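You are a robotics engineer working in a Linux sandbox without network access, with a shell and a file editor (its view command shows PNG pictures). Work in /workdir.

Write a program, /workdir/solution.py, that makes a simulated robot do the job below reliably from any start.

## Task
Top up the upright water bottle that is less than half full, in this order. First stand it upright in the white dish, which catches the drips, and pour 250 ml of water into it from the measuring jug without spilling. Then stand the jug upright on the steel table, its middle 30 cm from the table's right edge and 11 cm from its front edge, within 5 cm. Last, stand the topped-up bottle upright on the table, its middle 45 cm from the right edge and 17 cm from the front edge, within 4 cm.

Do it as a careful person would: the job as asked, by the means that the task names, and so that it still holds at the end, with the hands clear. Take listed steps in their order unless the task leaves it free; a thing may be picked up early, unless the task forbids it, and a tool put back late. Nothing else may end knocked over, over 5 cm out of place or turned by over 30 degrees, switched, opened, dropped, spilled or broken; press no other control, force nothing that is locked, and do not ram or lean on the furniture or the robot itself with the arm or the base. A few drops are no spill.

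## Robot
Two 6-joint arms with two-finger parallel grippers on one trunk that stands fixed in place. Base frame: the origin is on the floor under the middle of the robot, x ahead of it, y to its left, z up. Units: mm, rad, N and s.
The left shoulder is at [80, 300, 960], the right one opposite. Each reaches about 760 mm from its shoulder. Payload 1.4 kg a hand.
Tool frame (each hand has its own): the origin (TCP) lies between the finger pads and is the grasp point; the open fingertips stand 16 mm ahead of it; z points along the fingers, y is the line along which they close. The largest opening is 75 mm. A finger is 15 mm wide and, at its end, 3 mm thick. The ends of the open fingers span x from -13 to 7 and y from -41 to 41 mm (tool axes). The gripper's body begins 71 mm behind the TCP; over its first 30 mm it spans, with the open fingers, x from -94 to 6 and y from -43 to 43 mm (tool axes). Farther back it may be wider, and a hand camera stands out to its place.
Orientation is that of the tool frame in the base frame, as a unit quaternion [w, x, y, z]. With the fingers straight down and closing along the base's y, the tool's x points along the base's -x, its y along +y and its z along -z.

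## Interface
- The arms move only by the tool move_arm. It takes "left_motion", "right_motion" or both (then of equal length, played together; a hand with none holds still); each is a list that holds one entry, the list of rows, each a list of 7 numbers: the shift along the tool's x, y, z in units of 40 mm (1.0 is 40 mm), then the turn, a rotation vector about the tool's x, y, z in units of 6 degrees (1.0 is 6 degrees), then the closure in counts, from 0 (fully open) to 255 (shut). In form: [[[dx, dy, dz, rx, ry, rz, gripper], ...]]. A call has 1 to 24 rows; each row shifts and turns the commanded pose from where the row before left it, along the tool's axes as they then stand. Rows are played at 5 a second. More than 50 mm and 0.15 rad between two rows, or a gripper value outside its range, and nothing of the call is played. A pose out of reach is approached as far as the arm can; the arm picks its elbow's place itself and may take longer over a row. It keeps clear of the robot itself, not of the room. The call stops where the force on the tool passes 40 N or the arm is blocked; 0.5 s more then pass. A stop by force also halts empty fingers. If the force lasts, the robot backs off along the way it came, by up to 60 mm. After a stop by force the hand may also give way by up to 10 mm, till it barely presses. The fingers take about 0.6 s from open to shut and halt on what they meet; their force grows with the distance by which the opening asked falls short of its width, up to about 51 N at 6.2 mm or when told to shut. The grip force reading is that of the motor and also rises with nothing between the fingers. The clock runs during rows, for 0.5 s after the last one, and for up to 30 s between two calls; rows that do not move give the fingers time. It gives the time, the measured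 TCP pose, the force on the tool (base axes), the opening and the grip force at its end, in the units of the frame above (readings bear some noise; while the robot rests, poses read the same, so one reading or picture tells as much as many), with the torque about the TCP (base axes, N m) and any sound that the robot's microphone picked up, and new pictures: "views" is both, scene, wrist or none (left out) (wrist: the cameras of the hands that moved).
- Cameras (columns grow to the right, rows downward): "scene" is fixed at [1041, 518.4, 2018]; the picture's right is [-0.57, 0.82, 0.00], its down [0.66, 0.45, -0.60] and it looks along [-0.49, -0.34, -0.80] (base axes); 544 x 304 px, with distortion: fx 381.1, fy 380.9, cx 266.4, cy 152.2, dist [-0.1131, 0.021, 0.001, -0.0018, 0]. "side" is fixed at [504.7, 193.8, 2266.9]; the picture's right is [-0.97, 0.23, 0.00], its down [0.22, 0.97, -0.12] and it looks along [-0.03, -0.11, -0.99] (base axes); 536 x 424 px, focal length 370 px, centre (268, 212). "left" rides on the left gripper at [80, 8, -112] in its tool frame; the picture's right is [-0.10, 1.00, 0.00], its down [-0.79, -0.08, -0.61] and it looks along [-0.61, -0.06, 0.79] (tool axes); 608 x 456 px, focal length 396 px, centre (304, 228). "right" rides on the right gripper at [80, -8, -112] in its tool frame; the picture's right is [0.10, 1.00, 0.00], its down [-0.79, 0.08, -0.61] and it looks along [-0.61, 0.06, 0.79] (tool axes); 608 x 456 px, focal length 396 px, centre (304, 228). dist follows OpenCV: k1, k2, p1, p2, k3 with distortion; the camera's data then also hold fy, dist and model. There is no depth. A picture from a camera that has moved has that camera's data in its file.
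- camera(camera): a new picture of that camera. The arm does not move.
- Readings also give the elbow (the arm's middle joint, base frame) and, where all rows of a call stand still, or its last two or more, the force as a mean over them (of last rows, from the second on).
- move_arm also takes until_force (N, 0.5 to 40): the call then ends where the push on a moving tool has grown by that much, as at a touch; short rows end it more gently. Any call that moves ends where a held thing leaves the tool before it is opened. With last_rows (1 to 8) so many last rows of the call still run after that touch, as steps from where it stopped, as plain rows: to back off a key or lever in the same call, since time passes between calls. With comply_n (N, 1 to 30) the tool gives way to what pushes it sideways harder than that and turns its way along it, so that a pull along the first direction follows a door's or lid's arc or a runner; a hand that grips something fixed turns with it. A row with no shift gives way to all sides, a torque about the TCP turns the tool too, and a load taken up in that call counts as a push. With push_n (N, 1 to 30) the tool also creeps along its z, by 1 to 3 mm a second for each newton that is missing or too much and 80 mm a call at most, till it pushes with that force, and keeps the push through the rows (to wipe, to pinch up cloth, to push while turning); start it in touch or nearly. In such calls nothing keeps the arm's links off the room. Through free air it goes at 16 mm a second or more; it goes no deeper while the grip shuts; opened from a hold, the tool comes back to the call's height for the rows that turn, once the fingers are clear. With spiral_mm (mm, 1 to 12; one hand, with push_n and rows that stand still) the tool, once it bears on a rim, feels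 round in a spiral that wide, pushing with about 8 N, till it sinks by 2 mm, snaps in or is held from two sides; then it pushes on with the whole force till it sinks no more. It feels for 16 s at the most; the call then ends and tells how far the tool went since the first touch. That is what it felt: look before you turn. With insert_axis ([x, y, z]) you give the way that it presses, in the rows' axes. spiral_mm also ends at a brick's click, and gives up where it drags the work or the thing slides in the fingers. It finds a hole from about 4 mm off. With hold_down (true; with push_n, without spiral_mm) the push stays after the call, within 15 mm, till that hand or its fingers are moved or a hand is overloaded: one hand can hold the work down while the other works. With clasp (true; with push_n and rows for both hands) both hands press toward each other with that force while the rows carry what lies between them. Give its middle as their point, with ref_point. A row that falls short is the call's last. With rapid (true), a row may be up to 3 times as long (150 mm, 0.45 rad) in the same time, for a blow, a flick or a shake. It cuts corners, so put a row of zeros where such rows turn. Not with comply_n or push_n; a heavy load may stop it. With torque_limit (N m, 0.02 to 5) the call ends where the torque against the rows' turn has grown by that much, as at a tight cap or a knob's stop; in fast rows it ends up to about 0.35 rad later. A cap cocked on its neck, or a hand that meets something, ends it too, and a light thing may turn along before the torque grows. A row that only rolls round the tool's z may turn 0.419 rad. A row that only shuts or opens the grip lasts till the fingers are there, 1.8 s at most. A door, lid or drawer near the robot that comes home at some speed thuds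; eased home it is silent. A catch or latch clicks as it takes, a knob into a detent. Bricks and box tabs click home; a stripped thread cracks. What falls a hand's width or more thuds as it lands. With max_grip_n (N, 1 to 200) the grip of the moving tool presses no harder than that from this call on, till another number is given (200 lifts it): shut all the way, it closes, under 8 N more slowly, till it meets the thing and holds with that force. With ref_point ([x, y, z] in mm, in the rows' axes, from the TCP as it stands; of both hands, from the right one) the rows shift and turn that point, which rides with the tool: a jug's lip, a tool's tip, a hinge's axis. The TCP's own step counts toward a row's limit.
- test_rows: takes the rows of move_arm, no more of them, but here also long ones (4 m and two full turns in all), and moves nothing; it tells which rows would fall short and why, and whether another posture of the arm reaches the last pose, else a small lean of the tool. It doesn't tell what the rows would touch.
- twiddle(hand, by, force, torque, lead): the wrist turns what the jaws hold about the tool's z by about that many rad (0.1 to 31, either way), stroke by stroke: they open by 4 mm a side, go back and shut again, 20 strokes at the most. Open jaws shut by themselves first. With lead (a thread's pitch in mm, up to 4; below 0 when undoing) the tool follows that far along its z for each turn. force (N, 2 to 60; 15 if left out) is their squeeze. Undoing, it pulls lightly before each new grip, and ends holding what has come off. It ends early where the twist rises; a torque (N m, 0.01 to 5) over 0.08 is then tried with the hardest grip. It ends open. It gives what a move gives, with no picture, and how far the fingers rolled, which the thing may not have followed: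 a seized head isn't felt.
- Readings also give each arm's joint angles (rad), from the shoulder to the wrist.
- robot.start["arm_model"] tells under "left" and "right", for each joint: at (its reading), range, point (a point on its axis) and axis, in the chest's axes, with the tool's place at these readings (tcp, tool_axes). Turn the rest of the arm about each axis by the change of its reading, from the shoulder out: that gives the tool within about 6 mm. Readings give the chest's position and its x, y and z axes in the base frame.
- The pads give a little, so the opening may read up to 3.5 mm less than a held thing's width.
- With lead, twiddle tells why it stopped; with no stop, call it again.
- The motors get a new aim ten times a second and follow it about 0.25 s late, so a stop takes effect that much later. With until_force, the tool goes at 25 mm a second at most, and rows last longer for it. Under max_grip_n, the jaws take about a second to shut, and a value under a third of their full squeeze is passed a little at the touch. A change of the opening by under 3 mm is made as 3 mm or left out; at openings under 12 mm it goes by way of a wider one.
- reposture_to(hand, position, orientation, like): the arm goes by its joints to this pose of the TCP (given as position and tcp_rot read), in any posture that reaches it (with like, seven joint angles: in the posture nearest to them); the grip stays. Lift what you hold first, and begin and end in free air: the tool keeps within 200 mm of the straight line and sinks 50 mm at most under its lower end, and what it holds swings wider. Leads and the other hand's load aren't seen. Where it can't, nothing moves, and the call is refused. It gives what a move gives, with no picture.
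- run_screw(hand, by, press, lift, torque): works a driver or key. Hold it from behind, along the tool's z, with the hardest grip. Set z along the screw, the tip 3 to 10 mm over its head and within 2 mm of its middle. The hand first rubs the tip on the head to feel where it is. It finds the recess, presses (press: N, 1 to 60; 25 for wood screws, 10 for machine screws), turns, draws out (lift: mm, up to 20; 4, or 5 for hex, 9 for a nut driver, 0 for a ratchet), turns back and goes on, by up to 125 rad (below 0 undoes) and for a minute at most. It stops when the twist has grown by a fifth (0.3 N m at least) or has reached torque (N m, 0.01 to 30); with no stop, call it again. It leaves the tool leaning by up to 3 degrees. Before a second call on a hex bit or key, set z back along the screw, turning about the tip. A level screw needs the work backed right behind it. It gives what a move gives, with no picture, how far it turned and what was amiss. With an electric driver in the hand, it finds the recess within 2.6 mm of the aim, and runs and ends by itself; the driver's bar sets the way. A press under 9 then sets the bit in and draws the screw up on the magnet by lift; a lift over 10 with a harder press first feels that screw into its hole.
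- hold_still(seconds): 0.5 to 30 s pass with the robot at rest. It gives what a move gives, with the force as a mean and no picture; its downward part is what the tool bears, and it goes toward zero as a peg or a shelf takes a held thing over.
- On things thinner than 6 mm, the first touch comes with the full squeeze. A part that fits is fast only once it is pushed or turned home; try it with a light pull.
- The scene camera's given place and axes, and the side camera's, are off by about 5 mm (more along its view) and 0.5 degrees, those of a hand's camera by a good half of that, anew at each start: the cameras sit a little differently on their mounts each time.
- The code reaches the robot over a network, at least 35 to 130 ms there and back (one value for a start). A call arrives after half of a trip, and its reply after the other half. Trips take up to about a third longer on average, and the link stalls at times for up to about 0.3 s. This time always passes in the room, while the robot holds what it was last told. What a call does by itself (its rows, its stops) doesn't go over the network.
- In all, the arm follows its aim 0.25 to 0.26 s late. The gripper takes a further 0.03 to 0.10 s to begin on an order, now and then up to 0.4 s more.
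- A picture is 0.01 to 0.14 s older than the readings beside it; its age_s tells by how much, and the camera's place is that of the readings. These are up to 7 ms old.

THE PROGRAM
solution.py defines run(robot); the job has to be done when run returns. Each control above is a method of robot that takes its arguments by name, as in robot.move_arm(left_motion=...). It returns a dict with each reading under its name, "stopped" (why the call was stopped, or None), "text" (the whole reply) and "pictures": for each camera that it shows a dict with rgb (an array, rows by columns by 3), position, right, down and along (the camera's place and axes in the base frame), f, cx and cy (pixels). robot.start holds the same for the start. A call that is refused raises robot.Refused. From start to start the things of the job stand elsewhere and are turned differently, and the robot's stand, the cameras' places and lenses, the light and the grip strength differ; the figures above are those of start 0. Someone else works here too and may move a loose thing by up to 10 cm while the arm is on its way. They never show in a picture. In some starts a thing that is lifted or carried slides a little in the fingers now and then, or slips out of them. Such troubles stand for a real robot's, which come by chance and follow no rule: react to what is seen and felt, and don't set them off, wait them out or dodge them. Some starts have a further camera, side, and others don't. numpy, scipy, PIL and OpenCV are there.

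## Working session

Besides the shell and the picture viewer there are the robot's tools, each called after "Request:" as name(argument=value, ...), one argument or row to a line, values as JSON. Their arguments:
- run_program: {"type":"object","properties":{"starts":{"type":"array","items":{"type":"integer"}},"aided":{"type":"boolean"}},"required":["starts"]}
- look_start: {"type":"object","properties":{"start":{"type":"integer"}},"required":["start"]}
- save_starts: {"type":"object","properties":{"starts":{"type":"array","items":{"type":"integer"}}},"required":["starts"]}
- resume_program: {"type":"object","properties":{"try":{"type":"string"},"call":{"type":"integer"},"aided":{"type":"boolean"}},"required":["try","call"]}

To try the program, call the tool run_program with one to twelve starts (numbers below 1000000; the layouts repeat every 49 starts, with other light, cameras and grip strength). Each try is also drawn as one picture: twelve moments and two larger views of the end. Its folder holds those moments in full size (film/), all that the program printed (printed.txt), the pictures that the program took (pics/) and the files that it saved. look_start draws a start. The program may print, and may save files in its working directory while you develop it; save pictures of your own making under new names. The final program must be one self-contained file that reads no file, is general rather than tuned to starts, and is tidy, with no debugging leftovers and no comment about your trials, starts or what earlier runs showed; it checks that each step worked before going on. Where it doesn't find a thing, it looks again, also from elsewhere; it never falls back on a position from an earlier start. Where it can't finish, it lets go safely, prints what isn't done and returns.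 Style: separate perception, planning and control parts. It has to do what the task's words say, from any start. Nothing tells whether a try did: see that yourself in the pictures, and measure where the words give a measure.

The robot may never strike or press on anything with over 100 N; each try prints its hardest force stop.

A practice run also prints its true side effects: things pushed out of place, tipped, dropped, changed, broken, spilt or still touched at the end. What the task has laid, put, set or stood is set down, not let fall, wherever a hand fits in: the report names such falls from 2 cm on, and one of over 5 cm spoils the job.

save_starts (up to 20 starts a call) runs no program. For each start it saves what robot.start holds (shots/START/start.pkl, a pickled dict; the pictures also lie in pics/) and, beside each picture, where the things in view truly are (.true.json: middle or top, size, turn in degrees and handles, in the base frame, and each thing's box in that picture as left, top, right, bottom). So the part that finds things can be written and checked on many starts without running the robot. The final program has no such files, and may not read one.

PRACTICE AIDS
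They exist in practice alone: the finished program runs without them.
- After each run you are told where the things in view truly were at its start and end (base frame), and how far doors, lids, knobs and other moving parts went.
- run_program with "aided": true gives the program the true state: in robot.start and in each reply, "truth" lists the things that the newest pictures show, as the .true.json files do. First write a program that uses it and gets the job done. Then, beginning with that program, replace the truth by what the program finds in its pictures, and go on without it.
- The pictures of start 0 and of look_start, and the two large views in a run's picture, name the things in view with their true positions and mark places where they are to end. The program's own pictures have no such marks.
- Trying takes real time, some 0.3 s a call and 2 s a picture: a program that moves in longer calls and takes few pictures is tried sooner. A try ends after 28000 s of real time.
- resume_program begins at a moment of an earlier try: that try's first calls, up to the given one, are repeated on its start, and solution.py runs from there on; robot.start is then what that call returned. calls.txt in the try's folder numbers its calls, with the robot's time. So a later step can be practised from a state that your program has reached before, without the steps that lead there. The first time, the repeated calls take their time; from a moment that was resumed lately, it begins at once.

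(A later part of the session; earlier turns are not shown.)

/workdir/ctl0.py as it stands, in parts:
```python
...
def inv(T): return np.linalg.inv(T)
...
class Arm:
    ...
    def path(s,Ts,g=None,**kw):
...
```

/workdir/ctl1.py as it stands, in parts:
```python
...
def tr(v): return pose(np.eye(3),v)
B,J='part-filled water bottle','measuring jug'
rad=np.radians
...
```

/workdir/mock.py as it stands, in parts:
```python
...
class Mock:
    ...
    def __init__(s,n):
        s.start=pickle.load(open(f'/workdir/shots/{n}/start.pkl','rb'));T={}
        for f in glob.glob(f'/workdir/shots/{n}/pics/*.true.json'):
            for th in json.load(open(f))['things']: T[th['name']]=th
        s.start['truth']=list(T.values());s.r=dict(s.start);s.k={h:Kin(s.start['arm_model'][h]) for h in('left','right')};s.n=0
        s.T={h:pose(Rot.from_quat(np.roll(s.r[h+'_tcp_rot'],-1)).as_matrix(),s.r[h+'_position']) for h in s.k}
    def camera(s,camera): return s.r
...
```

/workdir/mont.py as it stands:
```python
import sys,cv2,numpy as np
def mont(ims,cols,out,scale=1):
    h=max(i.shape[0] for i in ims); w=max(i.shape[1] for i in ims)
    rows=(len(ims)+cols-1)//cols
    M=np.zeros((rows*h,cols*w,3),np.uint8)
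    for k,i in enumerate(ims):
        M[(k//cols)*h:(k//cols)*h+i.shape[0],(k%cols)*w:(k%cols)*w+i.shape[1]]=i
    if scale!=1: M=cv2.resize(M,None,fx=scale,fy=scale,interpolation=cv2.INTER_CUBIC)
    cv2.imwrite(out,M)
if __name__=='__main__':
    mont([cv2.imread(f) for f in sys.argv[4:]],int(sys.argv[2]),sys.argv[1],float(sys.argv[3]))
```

View /workdir/v/a.png

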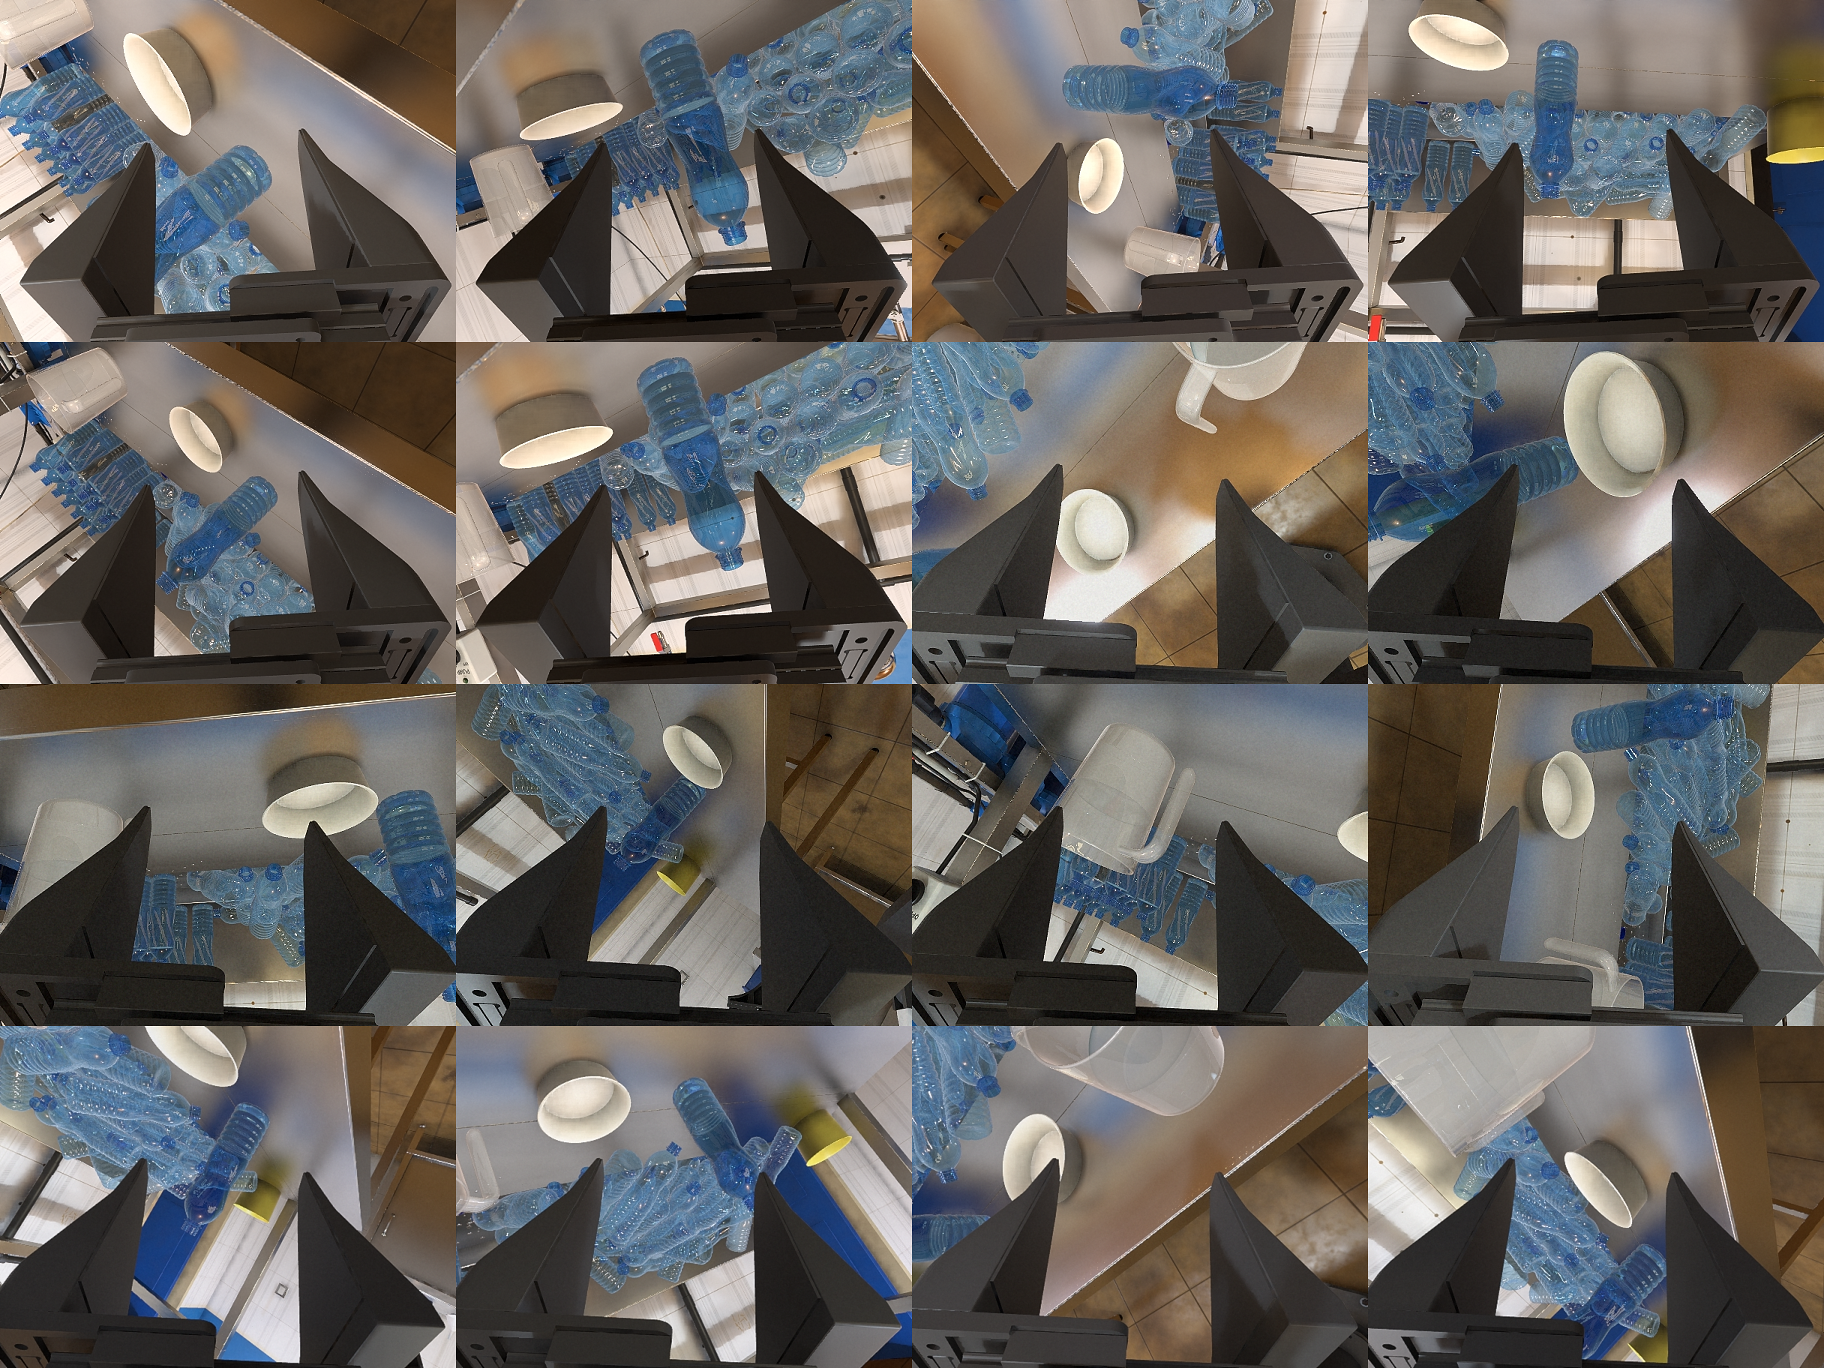

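```bash
cd /workdir
mkdir -p src; cat > src/10_geometry.py <<'E'
# ======================================================================================
# Geometry
# ======================================================================================

rad = np.radians
UP = np.array([0.0, 0.0, 1.0])


def norm(v):
    return np.linalg.norm(v, axis=-1)


def unit(v):
    v = np.asarray(v, float)
    return v / (norm(v)[..., None] + 1e-12)


def wrap(angle):
    return (angle + np.pi) % (2 * np.pi) - np.pi


def heading(angle):
    return np.array([np.cos(angle), np.sin(angle), 0.0])


def bearing(v):
    return np.arctan2(v[1], v[0])


def rotation(vector):
    return cv2.Rodrigues(np.asarray(vector, float))[0]


def rotation_vector(matrix):
    return Rotation.from_matrix(matrix).as_rotvec()


def nearest_rotation(matrix):
    u, _, vt = np.linalg.svd(matrix)
    return u @ vt


def pose(position=(0, 0, 0), axes=np.eye(3)):
    result = np.eye(4)
    result[:3, :3], result[:3, 3] = axes, position
    return result


def inverse(frame):
    return pose(-frame[:3, :3].T @ frame[:3, 3], frame[:3, :3].T)


def apply(frame, points):
    return np.asarray(points, float) @ frame[:3, :3].T + frame[:3, 3]


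def shifted(frame, shift):
    return pose(frame[:3, 3] + shift, frame[:3, :3])


def nudged(frame, step):
    """The frame after a shift (3 numbers) and a turn (3 numbers) along its own axes."""
    return frame @ pose(step[:3], rotation(step[3:]))


def step_between(a, b):
    """The step for which nudged(a, step) is b."""
    change = inverse(a) @ b
    return np.r_[change[:3, 3], rotation_vector(change[:3, :3])]


def blend(a, b, share):
    return nudged(a, step_between(a, b) * share)


def standing(x, y, z, yaw=0.0):
    return pose((x, y, z), rotation(UP * yaw))


def yaw_of(frame):
    return bearing(frame[:3, 0])


def tilt_of(frame):
    return np.arccos(np.clip(frame[2, 2], -1, 1))


def tool_pose(position, azimuth, pitch):
    """A tool that points toward the azimuth, dips by the pitch and closes level."""
    z = heading(azimuth) * np.cos(pitch) - UP * np.sin(pitch)
    y = heading(azimuth + np.pi / 2)
    return pose(position, np.c_[np.cross(y, z), y, z])


E
cat > src/00_head.py <<'E'
import cv2
import numpy as np
from scipy.spatial.transform import Rotation

E
cat > src/30_edges.py <<'E'
# ======================================================================================
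# Perception: pictures, and the fit of a shape's contours to their edges
# ======================================================================================

EDGE, BRIGHT, BLUE, RIDGE, TEAL = range(5)  # how a contour shows in a picture

# The own gripper in the left hand's picture, wide open and shut (the right one is mirrored).
FINGERS_OPEN = np.array([
    [(197, 188), (158, 238), (36, 350), (25, 378), (100, 456), (207, 456), (208, 205)],
    [(403, 170), (447, 218), (557, 303), (603, 380), (560, 456), (432, 456), (397, 200)]])
FINGERS_SHUT = np.array([
    [(299, 178), (275, 228), (197, 335), (186, 362), (170, 456), (315, 456), (305, 195)],
    [(305, 178), (335, 226), (418, 318), (440, 372), (520, 456), (315, 456), (300, 195)]])
RACK = np.array([(110, 424), (305, 418), (305, 366), (590, 348), (560, 456), (110, 456)])
RACK_SHUT = np.array([(90, 412), (175, 378), (450, 356), (525, 395), (525, 456), (90, 456)])


class Picture:
    """One camera picture with its lens, the pixels not hidden by the hand, and its edges."""

    def __init__(self, name, data, opening=75.0):
        self.name = name
        self.frame = pose(data["position"], nearest_rotation(
            np.c_[data["right"], data["down"], data["along"]]))
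        self.focal = np.array([data["f"], data.get("fy", data["f"])])
        self.centre = np.array([data["cx"], data["cy"]]) - 0.5
        self.distortion = data.get("dist")
        self.rgb = np.asarray(data["rgb"])
        self.log = np.log(cv2.GaussianBlur(self.rgb.astype(np.float32), (0, 0), 0.8) + 20)
        self.clear = self._clear_pixels(opening)
        self._maps = {}

    def _clear_pixels(self, opening):
        hidden = np.zeros(self.rgb.shape[:2], np.uint8)
        if self.name in HANDS:
            share = np.clip(opening / 75, 0, 1)
            parts = [*(FINGERS_OPEN * share + FINGERS_SHUT * (1 - share)),
                     RACK * share + RACK_SHUT * (1 - share)]
            for part in parts:
                cv2.fillPoly(hidden, [np.int32(part * np.array(hidden.shape[::-1]) / (608, 456))], 1)
            hidden = np.ascontiguousarray(hidden[:, ::-1]) if self.name == "right" else hidden
            hidden = cv2.dilate(hidden, cv2.getStructuringElement(cv2.MORPH_ELLIPSE, (27, 27)))
        hidden[:3], hidden[-3:], hidden[:, :3], hidden[:, -3:] = 1, 1, 1, 1
        return hidden == 0

    def pixels(self, points):
        """Where points, given in the camera's frame, show."""
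        xy = points[..., :2] / np.maximum(points[..., 2:], 1.0)
        if self.distortion is not None:
            k1, k2, p1, p2, k3 = self.distortion
            x, y = xy[..., 0], xy[..., 1]
            r2 = np.minimum(x * x + y * y, 1.5)
            scale = 1 + r2 * (k1 + r2 * (k2 + r2 * k3))
            xy = np.stack([x * scale + 2 * p1 * x * y + p2 * (r2 + 2 * x * x),
                           y * scale + 2 * p2 * x * y + p1 * (r2 + 2 * y * y)], -1)
        return xy * self.focal + self.centre

    def lookup(self, image, pixels):
        """The nearest pixel's value; the border's for what lies outside."""
        rows, columns = self.clear.shape
        return image[..., np.clip(np.rint(pixels[..., 1]), 0, rows - 1).astype(int),
                     np.clip(np.rint(pixels[..., 0]), 0, columns - 1).astype(int)]

    def sees(self, points):
        return (points[..., 2] > 30) & self.lookup(self.clear, self.pixels(points))

    def sample(self, pixels):
        """Log colours at sub-pixel places (an array of rows by columns by 2)."""
        pixels = np.ascontiguousarray(np.clip(pixels, -9999, 9999), np.float32)
        return cv2.remap(self.log, pixels, None, cv2.INTER_LINEAR, borderMode=cv2.BORDER_REPLICATE)

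    def strength(self, kinds, pixels, normals, offsets):
        """Evidence (0 to 1) for each contour point at each offset along its outward normal."""
        along = normals[:, ::-1] * (1, -1)
        line = pixels[:, None] + offsets[:, None] * normals[:, None]

        def band(across):
            places = line + across * normals[:, None]
            return [self.sample(places + side * along[:, None]) for side in (-2, 0, 2)]

        def mean(across):
            return sum(band(across)) / 3

        before, middle, after = band(0)
        middle = (before + middle + after) / 3
        return edge_evidence(kinds[:, None], mean(-1) - mean(1), (after - before) / 2,
                             middle - mean(-2.5), middle - mean(2.5))

    def coarse_map(self, kind, sector):
        """Evidence near each pixel for a contour whose normal lies in one of 16 sectors."""
        sector %= 16 if kind in (BRIGHT, BLUE) else 8
        if (kind, sector) not in self._maps:
            normal = heading(sector * np.pi / 8)[:2]
            along = normal[::-1] * (1, -1)

            def moved(image, by):
                return cv2.warpAffine(image, np.c_[np.eye(2), -by], image.shape[1::-1],
                                      borderMode=cv2.BORDER_REPLICATE)

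            before, after = moved(self.log, -2 * along), moved(self.log, 2 * along)
            mean = (before + self.log + after) / 3
            sides = [mean - moved(mean, side * normal) for side in (-2.5, 2.5)] if kind >= RIDGE else [0, 0]
            evidence = edge_evidence(kind, moved(mean, -normal) - moved(mean, normal),
                                     (after - before) / 2, *sides)
            evidence = cv2.GaussianBlur(cv2.dilate(evidence, np.ones((3, 3))), (0, 0), 1.2)
            evidence -= 0.7 * cv2.blur(evidence, (21, 21))
            self._maps[kind, sector] = np.where(self.clear, evidence, 0.04).astype(np.float16)
        return self._maps[kind, sector]


def edge_evidence(kinds, fall, drift, over_inside, over_outside):
    """Rates colour changes across (fall) and along (drift) a contour, by the contour's kind."""
    def size(change):
        return np.sqrt(np.einsum("...c,...c->...", change, change) / 3)

    def light(change):
        return (change[..., 0] + change[..., 1] + change[..., 2]) / 3

    def teal(change):
        return 2 * change[..., 0] - (change[..., 1] + change[..., 2]) * 0.7

    rules = {
        EDGE: lambda: size(fall) / 0.05,
        BRIGHT: lambda: light(fall) / 0.10,
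        BLUE: lambda: np.maximum(fall[..., 2] - fall[..., 0], 0) / 0.14 + size(fall) / 0.16,
        RIDGE: lambda: np.minimum(light(over_inside), light(over_outside)) / 0.035,
        TEAL: lambda: -(0.3 * teal(over_inside) + 0.7 * teal(over_outside)) / 0.06,
    }
    value = sum((kinds == kind) * rules[kind]() for kind in np.unique(kinds).tolist())
    value = np.maximum(value - size(drift) / 0.12, 0).astype(np.float32)
    return value / (1 + value)


class Outline:
    """The visible contour points of a shape in a picture, and how they move with its pose."""

    def __init__(self, picture, shape, frame, blockers=()):
        """frame is the shape's pose in the camera's frame; blockers are (solid, pose) there."""
        points, normals, kinds, parts = shape.contours(inverse(frame)[:3, 3])
        seen = apply(frame, points)
        keep = picture.sees(seen)
        for solid, its_frame in blockers:
            back = inverse(its_frame)
            keep &= ~solid.covers(back[:3, 3], apply(back, seen), margin=3, in_front=True)
        self.share = keep.mean() if len(keep) else 0.0
        self.points, self.kinds, self.parts, seen = points[keep], kinds[keep], parts[keep], seen[keep]
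        self.pixels = picture.pixels(seen)
        self.normals = unit((normals[keep] @ frame[:3, :3].T)[:, :2])
        axes = np.broadcast_to(np.eye(3), (len(seen), 3, 3))
        motion = np.concatenate([axes, np.cross(axes, self.points[:, None])], 1) @ frame[:3, :3].T
        steps = np.array([0.1, 0.1, 0.1, 1e-3, 1e-3, 1e-3])[:, None]
        self.flow = (picture.pixels(seen[:, None] + motion * steps) - self.pixels[:, None]) / steps

    def coarse_scores(self, picture, steps):
        """How well the contours meet edges after each of these small steps of the pose."""
        pixels = self.pixels + np.einsum("hk,nkc->hnc", steps, self.flow)
        sectors = np.rint(np.arctan2(self.normals[:, 1], self.normals[:, 0]) * 8 / np.pi).astype(int) % 16
        total = np.zeros(len(steps))
        for kind, sector in set(zip(self.kinds.tolist(), sectors.tolist())):
            group = (self.kinds == kind) & (sectors == sector)
            total += picture.lookup(picture.coarse_map(kind, sector), pixels[:, group]).sum(1, dtype=float)
        return total / max(len(self.pixels), 1)

    def matches(self, picture, reach):
        """For each point: the offset (pixels) to the best edge within reach, and its evidence."""
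        offsets = np.arange(-reach - 0.5, reach + 0.6, 0.5)
        evidence = picture.strength(self.kinds, self.pixels, self.normals, offsets)
        inner = evidence[:, 1:-1]
        peaks = inner * (inner >= evidence[:, :-2]) * (inner >= evidence[:, 2:])
        best = 1 + np.argmax(peaks * np.exp(-0.5 * (offsets[1:-1] / reach) ** 2), 1)
        low, top, high = (evidence[np.arange(len(best)), best + k] for k in (-1, 0, 1))
        fine = np.clip(0.25 * (high - low) / np.maximum(2 * top - low - high, 1e-6), -0.25, 0.25)
        return offsets[best] + fine, peaks[np.arange(len(best)), best - 1]


Fit = namedtuple("Fit", "frame information pull score share surprise")
Fit.__doc__ = """A shape's fitted pose in the camera's frame. information and pull are the normal
equations of the edges alone, for a step from the expected pose; surprise is that step's size
in standard deviations."""


def refine_fit(picture, shape, expected, spread, step, blockers=(), reaches=(4, 3, 2, 1.5, 1.5)):
    """Draws a shape's contours onto the nearest edges, beginning a step off the expected pose."""
    prior = np.linalg.inv(spread)
    for reach in reaches:
        outline = Outline(picture, shape, nudged(expected, step), blockers)
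        if len(outline.pixels) < 12:
            return None
        offsets, evidence = outline.matches(picture, reach)
        rows = np.einsum("nkc,nc->nk", outline.flow, outline.normals)
        change = np.zeros(6)
        for _ in range(4):
            closeness = 1 / (1 + ((offsets - rows @ change) / (0.5 * reach)) ** 2) ** 2
            weights = evidence ** 2 * closeness * min(1.0, 100 / len(rows)) / 0.8 ** 2
            information = rows.T @ (rows * weights[:, None])
            pull = rows.T @ (weights * (offsets + rows @ step))
            change = np.linalg.solve(information + prior, pull) - step
        step = step + change
    beside = picture.strength(outline.kinds, outline.pixels, outline.normals, np.array([-8., -5., 5., 8.]))
    score = np.mean(evidence * np.sqrt(closeness)) - 0.7 * np.mean(beside)
    return Fit(nudged(expected, step), information, pull, score, outline.share, np.sqrt(step @ prior @ step))


def fit_shape(picture, shape, expected, spread, blockers=(), tries=4):
    """The best fit of a shape near its expected pose (with covariance spread), or None."""
    outline = Outline(picture, shape, expected, blockers)
    if len(outline.pixels) < 12:
        return None
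    rng = np.random.default_rng(0)
    root = np.linalg.cholesky(spread)
    gain = np.einsum("nkc,kj->jnc", outline.flow, root).reshape(6, -1) / np.sqrt(len(outline.pixels))
    axes, sizes, _ = np.linalg.svd(gain, full_matrices=False)
    root = root @ axes

    def rate(draws):
        return outline.coarse_scores(picture, draws @ root.T) - 0.004 * (draws ** 2).sum(-1)

    draws = np.r_[np.zeros((1, 6)), rng.normal(size=(int(np.clip(np.prod(1 + sizes[:3]) * 3, 100, 5000)), 6))]
    draws[:, :3] *= 1.3
    scores, seeds = rate(draws), []
    for _ in range(tries):
        best = draws[np.argmax(scores)]
        scores[norm((draws - best) * sizes) < 6] = -9
        for width in (3.0, 2.0, 1.5, 1.0):
            near = best + np.r_[np.zeros((1, 6)), rng.normal(size=(80, 6)) * np.minimum(width / (sizes + 1e-9), 0.7)]
            best = near[np.argmax(rate(near))]
        if all(norm((best - seed) * sizes) > 1.5 for seed in seeds):
            seeds.append(best)
        if scores.max() == -9:
            break
    fits = [refine_fit(picture, shape, expected, spread, root @ seed, blockers) for seed in seeds]
    return max(filter(None, fits), key=lambda fit: fit.score - 0.004 * fit.surprise ** 2, default=None)


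E
sed -i 's/^import cv2$/from collections import namedtuple\n\nimport cv2/' src/00_head.py; cat >> src/00_head.py <<'E'
HANDS = ("left", "right")

E
cat > src/20_shapes.py <<'E'
# ======================================================================================
# Perception: the shapes of the things (mm; origin in the middle of the foot, z up)
# ======================================================================================


def circle(radius, height, count):
    """Points of a level circle, with their outward directions."""
    angles = np.arange(count) * 2 * np.pi / count
    outward = np.c_[np.cos(angles), np.sin(angles), np.zeros(count)]
    return outward * radius + UP * height, outward


def resampled(line, spacing):
    """Evenly spaced points of a polyline, with its directions there."""
    line = np.asarray(line, float)
    length = np.r_[0, np.cumsum(norm(np.diff(line, axis=0)))]
    at = np.linspace(0, length[-1], int(length[-1] / spacing) + 2)
    points = np.stack([np.interp(at, length, column) for column in line.T], 1)
    return points, unit(np.gradient(points, axis=0))


def curve_contour(eye, points, directions, outward, kind, part):
    """Contour points (places, normals across the line of sight, kinds, parts) of a curve."""
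    normals = unit(np.cross(points - eye, directions))
    normals *= np.where((normals * outward).sum(1) < 0, -1, 1)[:, None]
    return points, normals, np.full(len(points), kind), np.full(len(points), part)


def ring_contour(eye, radius, height, count, kind, part):
    points, outward = circle(radius, height, count)
    return curve_contour(eye, points, np.cross(UP, outward), outward, kind, part)


def joined(*contours):
    return [np.concatenate(column) for column in zip(*contours)]


def chosen(contour, keep):
    return [column[keep] for column in contour]


class Solid:
    """A body of revolution, given by (radius, height) pairs from the foot up."""

    def __init__(self, profile, spacing):
        self.profile = np.array(profile, float)
        self.radius, self.height = self.profile.max(0)
        self.samples, directions = resampled(self.profile, spacing)
        self.slopes = -directions[:, 0] / np.maximum(directions[:, 1], 1e-3)

    def covers(self, eye, points, margin=-0.4, in_front=False):
        """Whether the lines of sight to the points pass through the body."""
        rays = points - eye
        radii, heights = self.samples.T
        rise = np.where(np.abs(rays[:, 2:]) < 1e-6, 1e-6, rays[:, 2:])
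        nearest = -(rays[:, :2] @ eye[:2])[:, None] / (rays[:, :2] ** 2).sum(1, keepdims=True)
        level = eye[2] + nearest * rise
        reach = np.c_[(heights - eye[2]) / rise, nearest]
        limits = np.c_[np.broadcast_to(radii, (len(rays), len(radii))),
                       np.interp(level, heights, radii, left=-99, right=-99)]
        inside = (norm(eye[:2] + reach[..., None] * rays[:, None, :2]) < limits + margin) & (reach > 0)
        return (inside & (reach < 1) if in_front else inside).any(1)

    def silhouette(self, eye, kind, part):
        radii, heights = self.samples.T
        cosine = (radii - self.slopes * (eye[2] - heights)) / max(norm(eye[:2]), 1e-3)
        keep = np.tile(np.abs(cosine) < 1, 2)
        half = np.arccos(np.clip(cosine, -1, 1))
        angles = bearing(eye) + np.r_[half, -half]
        outward = np.c_[np.cos(angles), np.sin(angles)]
        points = np.c_[outward * np.tile(radii, 2)[:, None], np.tile(heights, 2)][keep]
        normals = unit(np.c_[outward, np.tile(self.slopes, 2)])[keep]
        return points, normals, np.full(len(points), kind), np.full(len(points), part)

    def outer(self, eye, *contours):
        """Those contour points that stand against the background."""
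        contour = joined(*contours)
        return chosen(contour, ~self.covers(eye, contour[0]))


class Dish(Solid):
    def __init__(self, p=(53.0, 1.0, 59.0, 38.0, 60.0, 39.5)):
        super().__init__([p[0:2], p[2:4]], 5)
        self.p = p

    def contours(self, eye):
        p = self.p
        return joined(ring_contour(eye, p[4], p[5], 64, BRIGHT, 0),
                      self.outer(eye, self.silhouette(eye, EDGE, 1), ring_contour(eye, p[0], p[1], 56, EDGE, 2)))


BZ = [3, 8, 15, 50, 88, 100, 112, 124, 136, 148, 160, 172, 184, 194, 202, 208, 213, 234]
class Bottle(Solid):
    def __init__(self, p=(26, 29.5, 31, 31, 31, 30, 28, 26, 25.5, 27, 29.5, 30.5, 29.5, 26, 21, 16, 13.5, 13.5, 0)):
        super().__init__(np.c_[p[:-1], np.array(BZ)], 4)
        self.p = p

    def contours(self, eye):
        p = self.p
        return self.outer(eye, self.silhouette(eye, BLUE, 0), ring_contour(eye, p[0], 3 + p[-1], 36, BLUE, 1),
                          ring_contour(eye, p[-2], 234, 24, BLUE, 2))


class Jug(Solid):
    """x points to the spout; the handle's bar stands on the other side."""

    def __init__(self, p=(49.5, 2.0, 58.0, 59.0, 143.5, 15.0, 0.3, -2.0, 93.0, 93.0, 6.5, 9.0, 127.0, 42.0, 2.0, 1.0), handle=True):
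        super().__init__([(p[0], p[1]), (p[2], 141)], 7)
        self.p, self.handle = p, handle
        angles = np.linspace(-np.pi, np.pi, 720)
        bump = np.exp(-np.abs(angles / p[6]) ** p[14])
        radii = p[3] + p[5] * bump
        self.rim = resampled(np.c_[radii * np.cos(angles), radii * np.sin(angles), p[4] + p[7] * bump], 4.5)
        self.bar = resampled([(-60, 0, p[12]), (-p[8] + 12, 0, p[12] - p[15]), (-p[8] + 3.5, 0, p[12] - p[15] - 3.5),
                              (-p[8], 0, p[12] - p[15] - 12), (-p[9], 0, p[13])], 5)

    def contours(self, eye):
        p = self.p
        points, directions = self.rim
        rim = curve_contour(eye, points, directions, points * (1, 1, 0), RIDGE, 0)
        body = self.outer(eye, self.silhouette(eye, EDGE, 1), ring_contour(eye, p[0], p[1], 48, EDGE, 2))
        body = chosen(body, (body[0][:, 2] < 108) | (np.abs(np.arctan2(body[0][:, 1], body[0][:, 0])) > 0.7))
        points, directions = self.bar
        across = unit(np.cross(points - eye, directions))
        axes = np.array([p[10], p[11], p[10]])
        reach = axes ** 2 * across / norm(axes * across)[:, None]
        kinds, parts = np.full(len(points), EDGE), np.full(len(points), 3)
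        bar = joined((points + reach, across, kinds, parts), (points - reach, -across, kinds, parts))
        return joined(rim, body, chosen(bar, ~self.covers(eye, bar[0], 1, in_front=True)))


class Line:
    """A straight edge through the origin."""

    def __init__(self, start, end, kind=EDGE):
        self.points, self.directions = resampled([start, end], 10)
        self.kind = kind

    def contours(self, eye):
        return curve_contour(eye, self.points, self.directions, np.cross(self.directions, UP), self.kind, 0)


E
cat > dev.py <<'E'
import json,glob,pickle,os,sys,time
from mont import mont
for _f in sorted(glob.glob('/workdir/src/*.py')): exec(compile(open(_f).read(),_f,'exec'))
np.set_printoptions(precision=2,suppress=True,linewidth=170)
def load(p,name=None,opening=75):
    p=p.replace('.png','');d=json.load(open(p+'.json')); d['rgb']=cv2.imread(p+'.png')[:,:,::-1].copy()
    P=Picture(name or d.get('h') or p.split('_')[-1],d,opening);P.d=d;return P
COL=[(0,0,255),(0,255,0),(0,255,255),(255,0,255),(255,255,0)]
def draw(P,uvs,s=1,crop=None,txt='',r=3):
    im=P.rgb[:,:,::-1].copy(); o=np.zeros(2)
    if crop is not None: im=im[crop[1]:crop[1]+crop[3],crop[0]:crop[0]+crop[2]]; o=np.array(crop[:2])
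    im=cv2.resize(im,None,fx=s,fy=s,interpolation=cv2.INTER_CUBIC)
    for k,uv in enumerate(uvs):
        for u in uv:
            if np.all(np.abs(u)<5000): cv2.circle(im,tuple(int(x) for x in np.round(((u-o+.5)*s-.5)*4)),r,COL[k%5],-1,cv2.LINE_AA,2)
    cv2.putText(im,txt,(5,im.shape[0]-8),0,.55,(255,255,255),1,cv2.LINE_AA)
    return im
def truths(s):
    T={}
    for f in glob.glob(f'/workdir/shots/{s%49}/pics/*.true.json'):
        for th in json.load(open(f))['things']: T[th['name']]=th
    j=T['measuring jug'];y=rad(j['yaw']+180);c=np.array(j['centre'])+12.5*heading(y)
    if 'filling table apron' in T: a=np.array(T['filling table apron']['top'][:2])
    else: a=np.array(T['pump switch']['centre'][:2])+[-49,639]
    return dict(jug=standing(c[0],c[1],890,y),bottle=standing(*T['part-filled water bottle']['centre'][:2],890),dish=standing(*T['dish']['top'][:2],890),table=standing(a[0]-110,a[1]-650,890))
def adj(T):
    R=T[:3,:3];p=T[:3,3];S=np.array([[0,-p[2],p[1]],[p[2],0,-p[0]],[-p[1],p[0],0]]);return np.block([[R,S@R],[np.zeros((3,3)),R]])
E
cat > cal1.py <<'E'
from dev import *
class Scene:
    "all things as one rigid shape"
    def __init__(s,T,shapes): s.T=T;s.shapes=shapes
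    def contours(s,eye):
        out=[]
        for k,(n,sh) in enumerate(s.shapes.items()):
            F=s.T[n];p,m,kd,pt=sh.contours(apply(inverse(F),eye));c=[apply(F,p),m@F[:3,:3].T,kd,pt+10*k]
            for n2,s2 in s.shapes.items():
                if n2!=n and n2!='table':
                    b=inverse(s.T[n2]);c=chosen(c,~s2.covers(apply(b,eye),apply(b,c[0]),4,True))
            out.append(c)
        return joined(*out)
CAMT={'left':pose([80,8,-112],nearest_rotation(np.array([[-.1,1,0],[-.79,-.08,-.61],[-.61,-.06,.79]]).T)),'right':pose([80,-8,-112],nearest_rotation(np.array([[.1,1,0],[-.79,.08,-.61],[-.61,.06,.79]]).T))}
def shapes(): return dict(dish=Dish(),bottle=Bottle(),jug=Jug(),table=Line((0,0,0),(0,1200,0)))
def alldata():
    for s in (0,5,10,34):
        for n in range(26): yield s,f'runs/008_start{s}/c{n:02d}'
    for n in ['008_right','009_right','011_right','012_right','014_right','015_left','016_left','018_left','019_left']: yield 3,'runs/004_start3/pics/'+n
def prior(P,O):
    tool=P.frame@inverse(CAMT[P.name]);A=adj(inverse(O)@tool)
    return A@np.diag([5,5,5,.04,.04,.04])**2@A.T
if __name__=='__main__':
    res={};ims=[]
    for s,f in alldata():
        P=load(f);T=truths(s);O=T['dish'];sc=Scene({k:inverse(O)@v for k,v in T.items()},shapes())
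        t=time.time();F=fit_shape(P,sc,inverse(P.frame)@O,prior(P,O),tries=8)
        if F is None: continue
        res[f]=(s,O@inverse(F.frame),F.score)
        if len(ims)<12 and len(res)%6==1: ims.append(draw(P,[Outline(P,sc,F.frame).pixels],txt=f'{f[-12:]} {F.score:.2f} {F.surprise:.1f}'))
    print(np.array([r[2] for r in res.values()]),time.time()-t)
    pickle.dump(res,open('cal1.pkl','wb'));mont(ims,3,'v/a.png')
E
timeout 550 python3 cal1.py
```

```text
Traceback (most recent call last):
  File "/workdir/cal1.py", line 1, in <module>
    from dev import *
  File "/workdir/dev.py", line 3, in <module>
    for _f in sorted(glob.glob('/workdir/src/*.py')): exec(compile(open(_f).read(),_f,'exec'))
                                                      ~~~~^^^^^^^^^^^^^^^^^^^^^^^^^^^^^^^^^^^^
  File "/workdir/src/20_shapes.py", line 132, in <module>
    class Line:
  File "/workdir/src/20_shapes.py", line 135, in Line
    def __init__(self, start, end, kind=EDGE):
                                        ^^^^
NameError: name 'EDGE' is not defined
```

View /workdir/v/a.png

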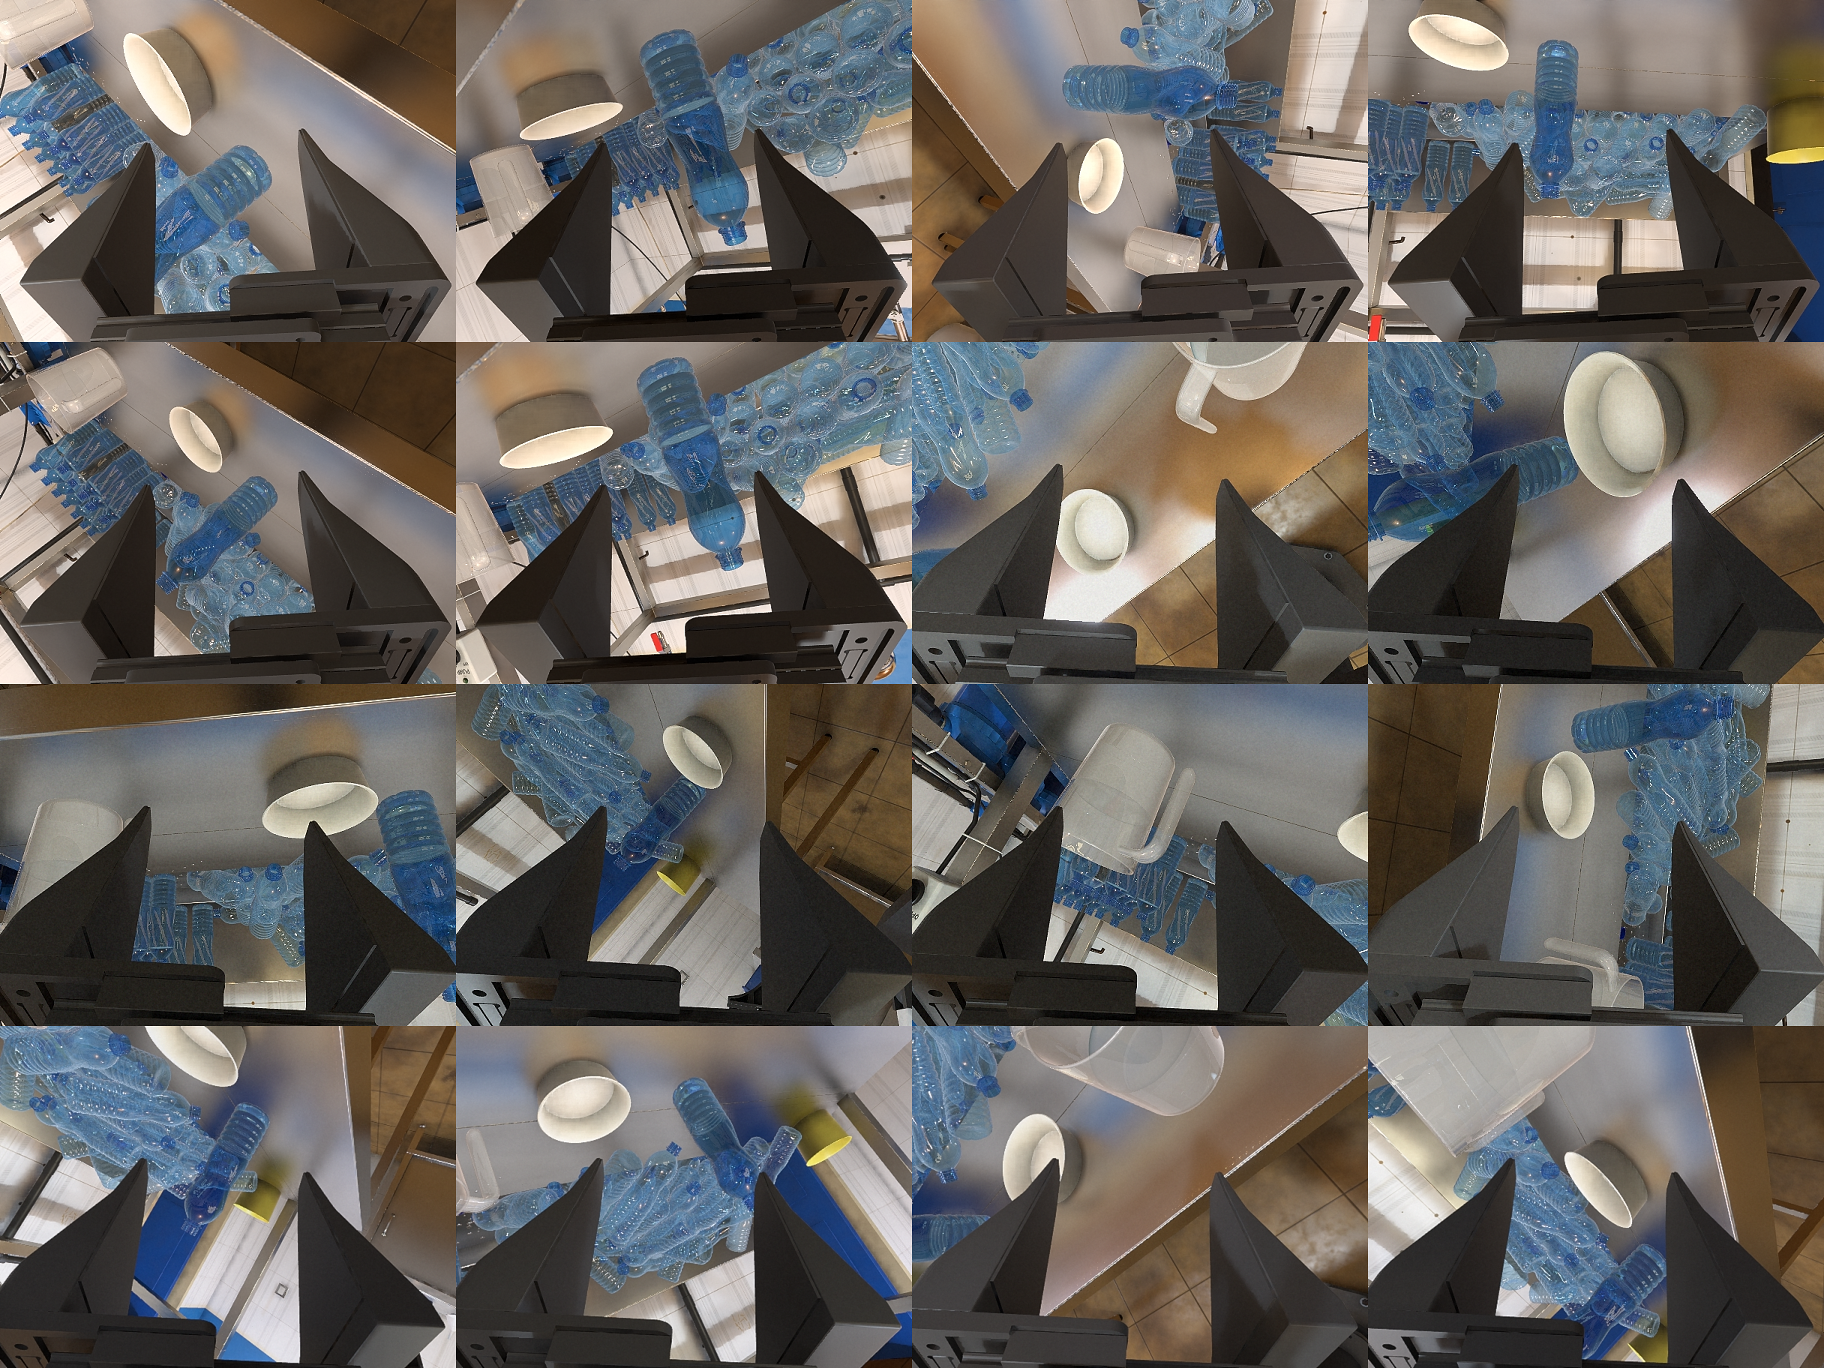

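```bash
cd /workdir; sed -i '/^EDGE, BRIGHT, BLUE/,+1d' src/30_edges.py; sed -i '4a EDGE, BRIGHT, BLUE, RIDGE, TEAL = range(5)  # how a contour shows in a picture\n' src/20_shapes.py
timeout 550 python3 cal1.py
```

```text
[0.25 0.28 0.26 0.33 0.31 0.23 0.2  0.28 0.24 0.25 0.23 0.27 0.2  0.3  0.28 0.3  0.31 0.24 0.22 0.39 0.3  0.28 0.33 0.32 0.31 0.28 0.24 0.26 0.19 0.24 0.22 0.18 0.25
 0.18 0.26 0.19 0.23 0.25 0.23 0.37 0.25 0.34 0.26 0.28 0.32 0.25 0.3  0.3  0.24 0.34 0.36 0.28 0.28 0.21 0.26 0.33 0.31 0.2  0.29 0.25 0.24 0.22 0.25 0.25 0.2  0.35
 0.26 0.25 0.26 0.42 0.4  0.3  0.24 0.36 0.27 0.28 0.3  0.18 0.27 0.31 0.32 0.25 0.3  0.09 0.31 0.3  0.28 0.4  0.3  0.3  0.19 0.25 0.26 0.31 0.18 0.31 0.26 0.38 0.31
 0.37 0.27 0.26 0.26 0.36 0.31 0.41 0.42 0.25 0.38 0.32 0.26 0.24 0.24] 0.47693395614624023
```

```bash
cd /workdir; cat > cal2.py <<'E'
from cal1 import *
from scipy.spatial import cKDTree
res=pickle.load(open('cal1.pkl','rb'))
par=pickle.load(open('par.pkl','rb')) if os.path.exists('par.pkl') else np.r_[Dish().p,Bottle().p,Jug().p,0,0]
nd,nb=len(Dish().p),len(Bottle().p)
def build(p):
    j=p[nd+nb:-2]
    return dict(dish=Dish(p[:nd]),bottle=Bottle(p[nd:nd+nb]),jug=Jug(j),table=Line((p[-1],0,0),(p[-1],1200,0)))
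def scene(s,p):
    T=truths(s);O=T['dish'];T['jug']=nudged(T['jug'],np.r_[p[-2],0,0,0,0,0]);return O,Scene({k:inverse(O)@v for k,v in T.items()},build(p))
eps=np.full(len(par),.2);eps[nd+nb+6]=.01;eps[nd+nb+14]=.05
owner=np.r_[[0]*nd,[1]*nb,[2]*(len(par)-nd-nb-1),3]
if __name__=='__main__':
  pics={f:load(f) for f in res}
  for it in range(int(sys.argv[1])):
    H=np.diag(1/(eps*12)**2);g=np.zeros(len(par));rs=[]
    for f,(s,C,sc0) in res.items():
        P=pics[f];O,sc=scene(s,par);E=inverse(P.frame)@O
        F=refine_fit(P,sc,E,prior(P,O),step_between(E,inverse(C)@O),reaches=(3,2,2));res[f]=(s,O@inverse(F.frame),F.score)
        if F.score<.2: continue
        o=Outline(P,sc,F.frame);off,ev=o.matches(P,float(sys.argv[2]));w=ev**2/(1+(off/1.5)**2)**2;rs.append(np.average(np.abs(off),weights=ev**2))
        A=np.einsum('nkc,nc->nk',o.flow,o.normals);Bm=np.zeros((len(off),len(par)));eye=inverse(F.frame)[:3,3]
        ms=sc.contours(eye);m=ms[1][cKDTree(np.c_[ms[0],ms[3]]).query(np.c_[o.points,o.parts])[1]];scale=P.focal[0]/apply(F.frame,o.points)[:,2]*1.03
        for k in range(len(par)):
            sel=o.parts//10==owner[k]
            if not sel.any(): continue
            p=par.copy();p[k]+=eps[k];_,s2=SC.setdefault((it,s,k),None) or SC.__setitem__((it,s,k),scene(s,p)) or SC[it,s,k] if 'SC' in globals() else (globals().__setitem__('SC',{}) or scene(s,p))
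            n=list(s2.shapes)[owner[k]];T=s2.T[n];c=s2.shapes[n].contours(apply(inverse(T),eye));X=apply(T,c[0])
            d,i=cKDTree(np.c_[X,c[3]*100]).query(np.c_[o.points[sel],o.parts[sel]%10*100])
            v=((X[i]-o.points[sel])*m[sel]).sum(1);Bm[sel,k]=np.where((d<2.5)&(np.abs(v)<.5),v,0)*scale[sel]/eps[k]
        Haa=A.T@(A*w[:,None])+np.linalg.inv(prior(P,O))*.3;Hab=A.T@(Bm*w[:,None]);S=np.linalg.solve(Haa,np.c_[Hab,A.T@(w*off)])
        H+=Bm.T@(Bm*w[:,None])-Hab.T@S[:,:-1];g+=Bm.T@(w*off)-Hab.T@S[:,-1]
    par=par+1.3*np.linalg.solve(H,g);print(it,np.mean(rs),np.mean([r[2] for r in res.values()]),len(rs),flush=True)
    pickle.dump(par,open('par.pkl','wb'));pickle.dump(res,open('cal1.pkl','wb'))
  print(par[:nd],'\n',par[nd:nd+nb],'\n',par[nd+nb:])
E
timeout 570 python3 cal2.py 7 3.5
```

```text
0 0.8823937049601026 0.33013713633239344 111
1 0.7603124904910339 0.3724336463046362 111
2 0.6760745676991737 0.3980178787759043 111
3 0.6126943742932804 0.41708218566287636 112
4 0.5750569112018226 0.4301533036187895 112
5 0.565935615789037 0.4334481085929425 112
6 0.5585906331593575 0.43674368140031555 112
[50.71  0.14 55.64 24.83 61.2  41.68] 
 [28.27 31.73 31.83 31.86 31.57 31.08 29.56 27.53 25.35 26.5  29.01 31.31 31.09 28.43 22.31 17.51 12.22 12.89  0.36] 
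 [ 50.64   3.48  59.91  58.63 146.31  11.62   0.3    0.27  96.59  93.19   5.78  11.13 130.52  33.9    1.93  -0.74   2.18   0.18]
```

```bash
cd /workdir; timeout 400 python3 cal2.py 4 2.5; cat > cal3.py <<'E'
from cal2 import *
ims=[]
for f,crop in [('runs/004_start3/pics/008_right',(160,80,270,270)),('runs/004_start3/pics/009_right',(170,50,270,270)),('runs/004_start3/pics/012_right',(160,80,270,270)),('runs/008_start0/c17',(150,30,270,270)),('runs/008_start0/c05',(170,50,270,270)),('runs/008_start0/c05',(40,0,270,270))]:
    s,C,_=res[f];P=load(f);O,sc=scene(s,par);ims.append(draw(P,[Outline(P,sc,inverse(C)@O).pixels],2.2,crop))
mont(ims,3,'v/a.png')
E
python3 cal3.py
```

```text
0 0.4912408832821424 0.4387570182555973 112
1 0.49127873789602106 0.43793683103855047 112
2 0.48862419770012544 0.4394646550135608 112
3 0.48745677181395786 0.4387939309004665 112
[50.75  0.24 53.75 15.41 61.21 41.76] 
 [28.26 31.71 31.84 31.86 31.6  31.22 29.63 27.57 25.43 26.5  29.07 31.41 31.28 28.5  22.5  17.6  12.23 12.88  0.37] 
 [ 50.62   3.4   59.93  58.62 146.44  11.63   0.3    0.28  96.45  92.78   5.62  11.39 131.28  23.5    1.93  -1.3    2.12   0.19]
```

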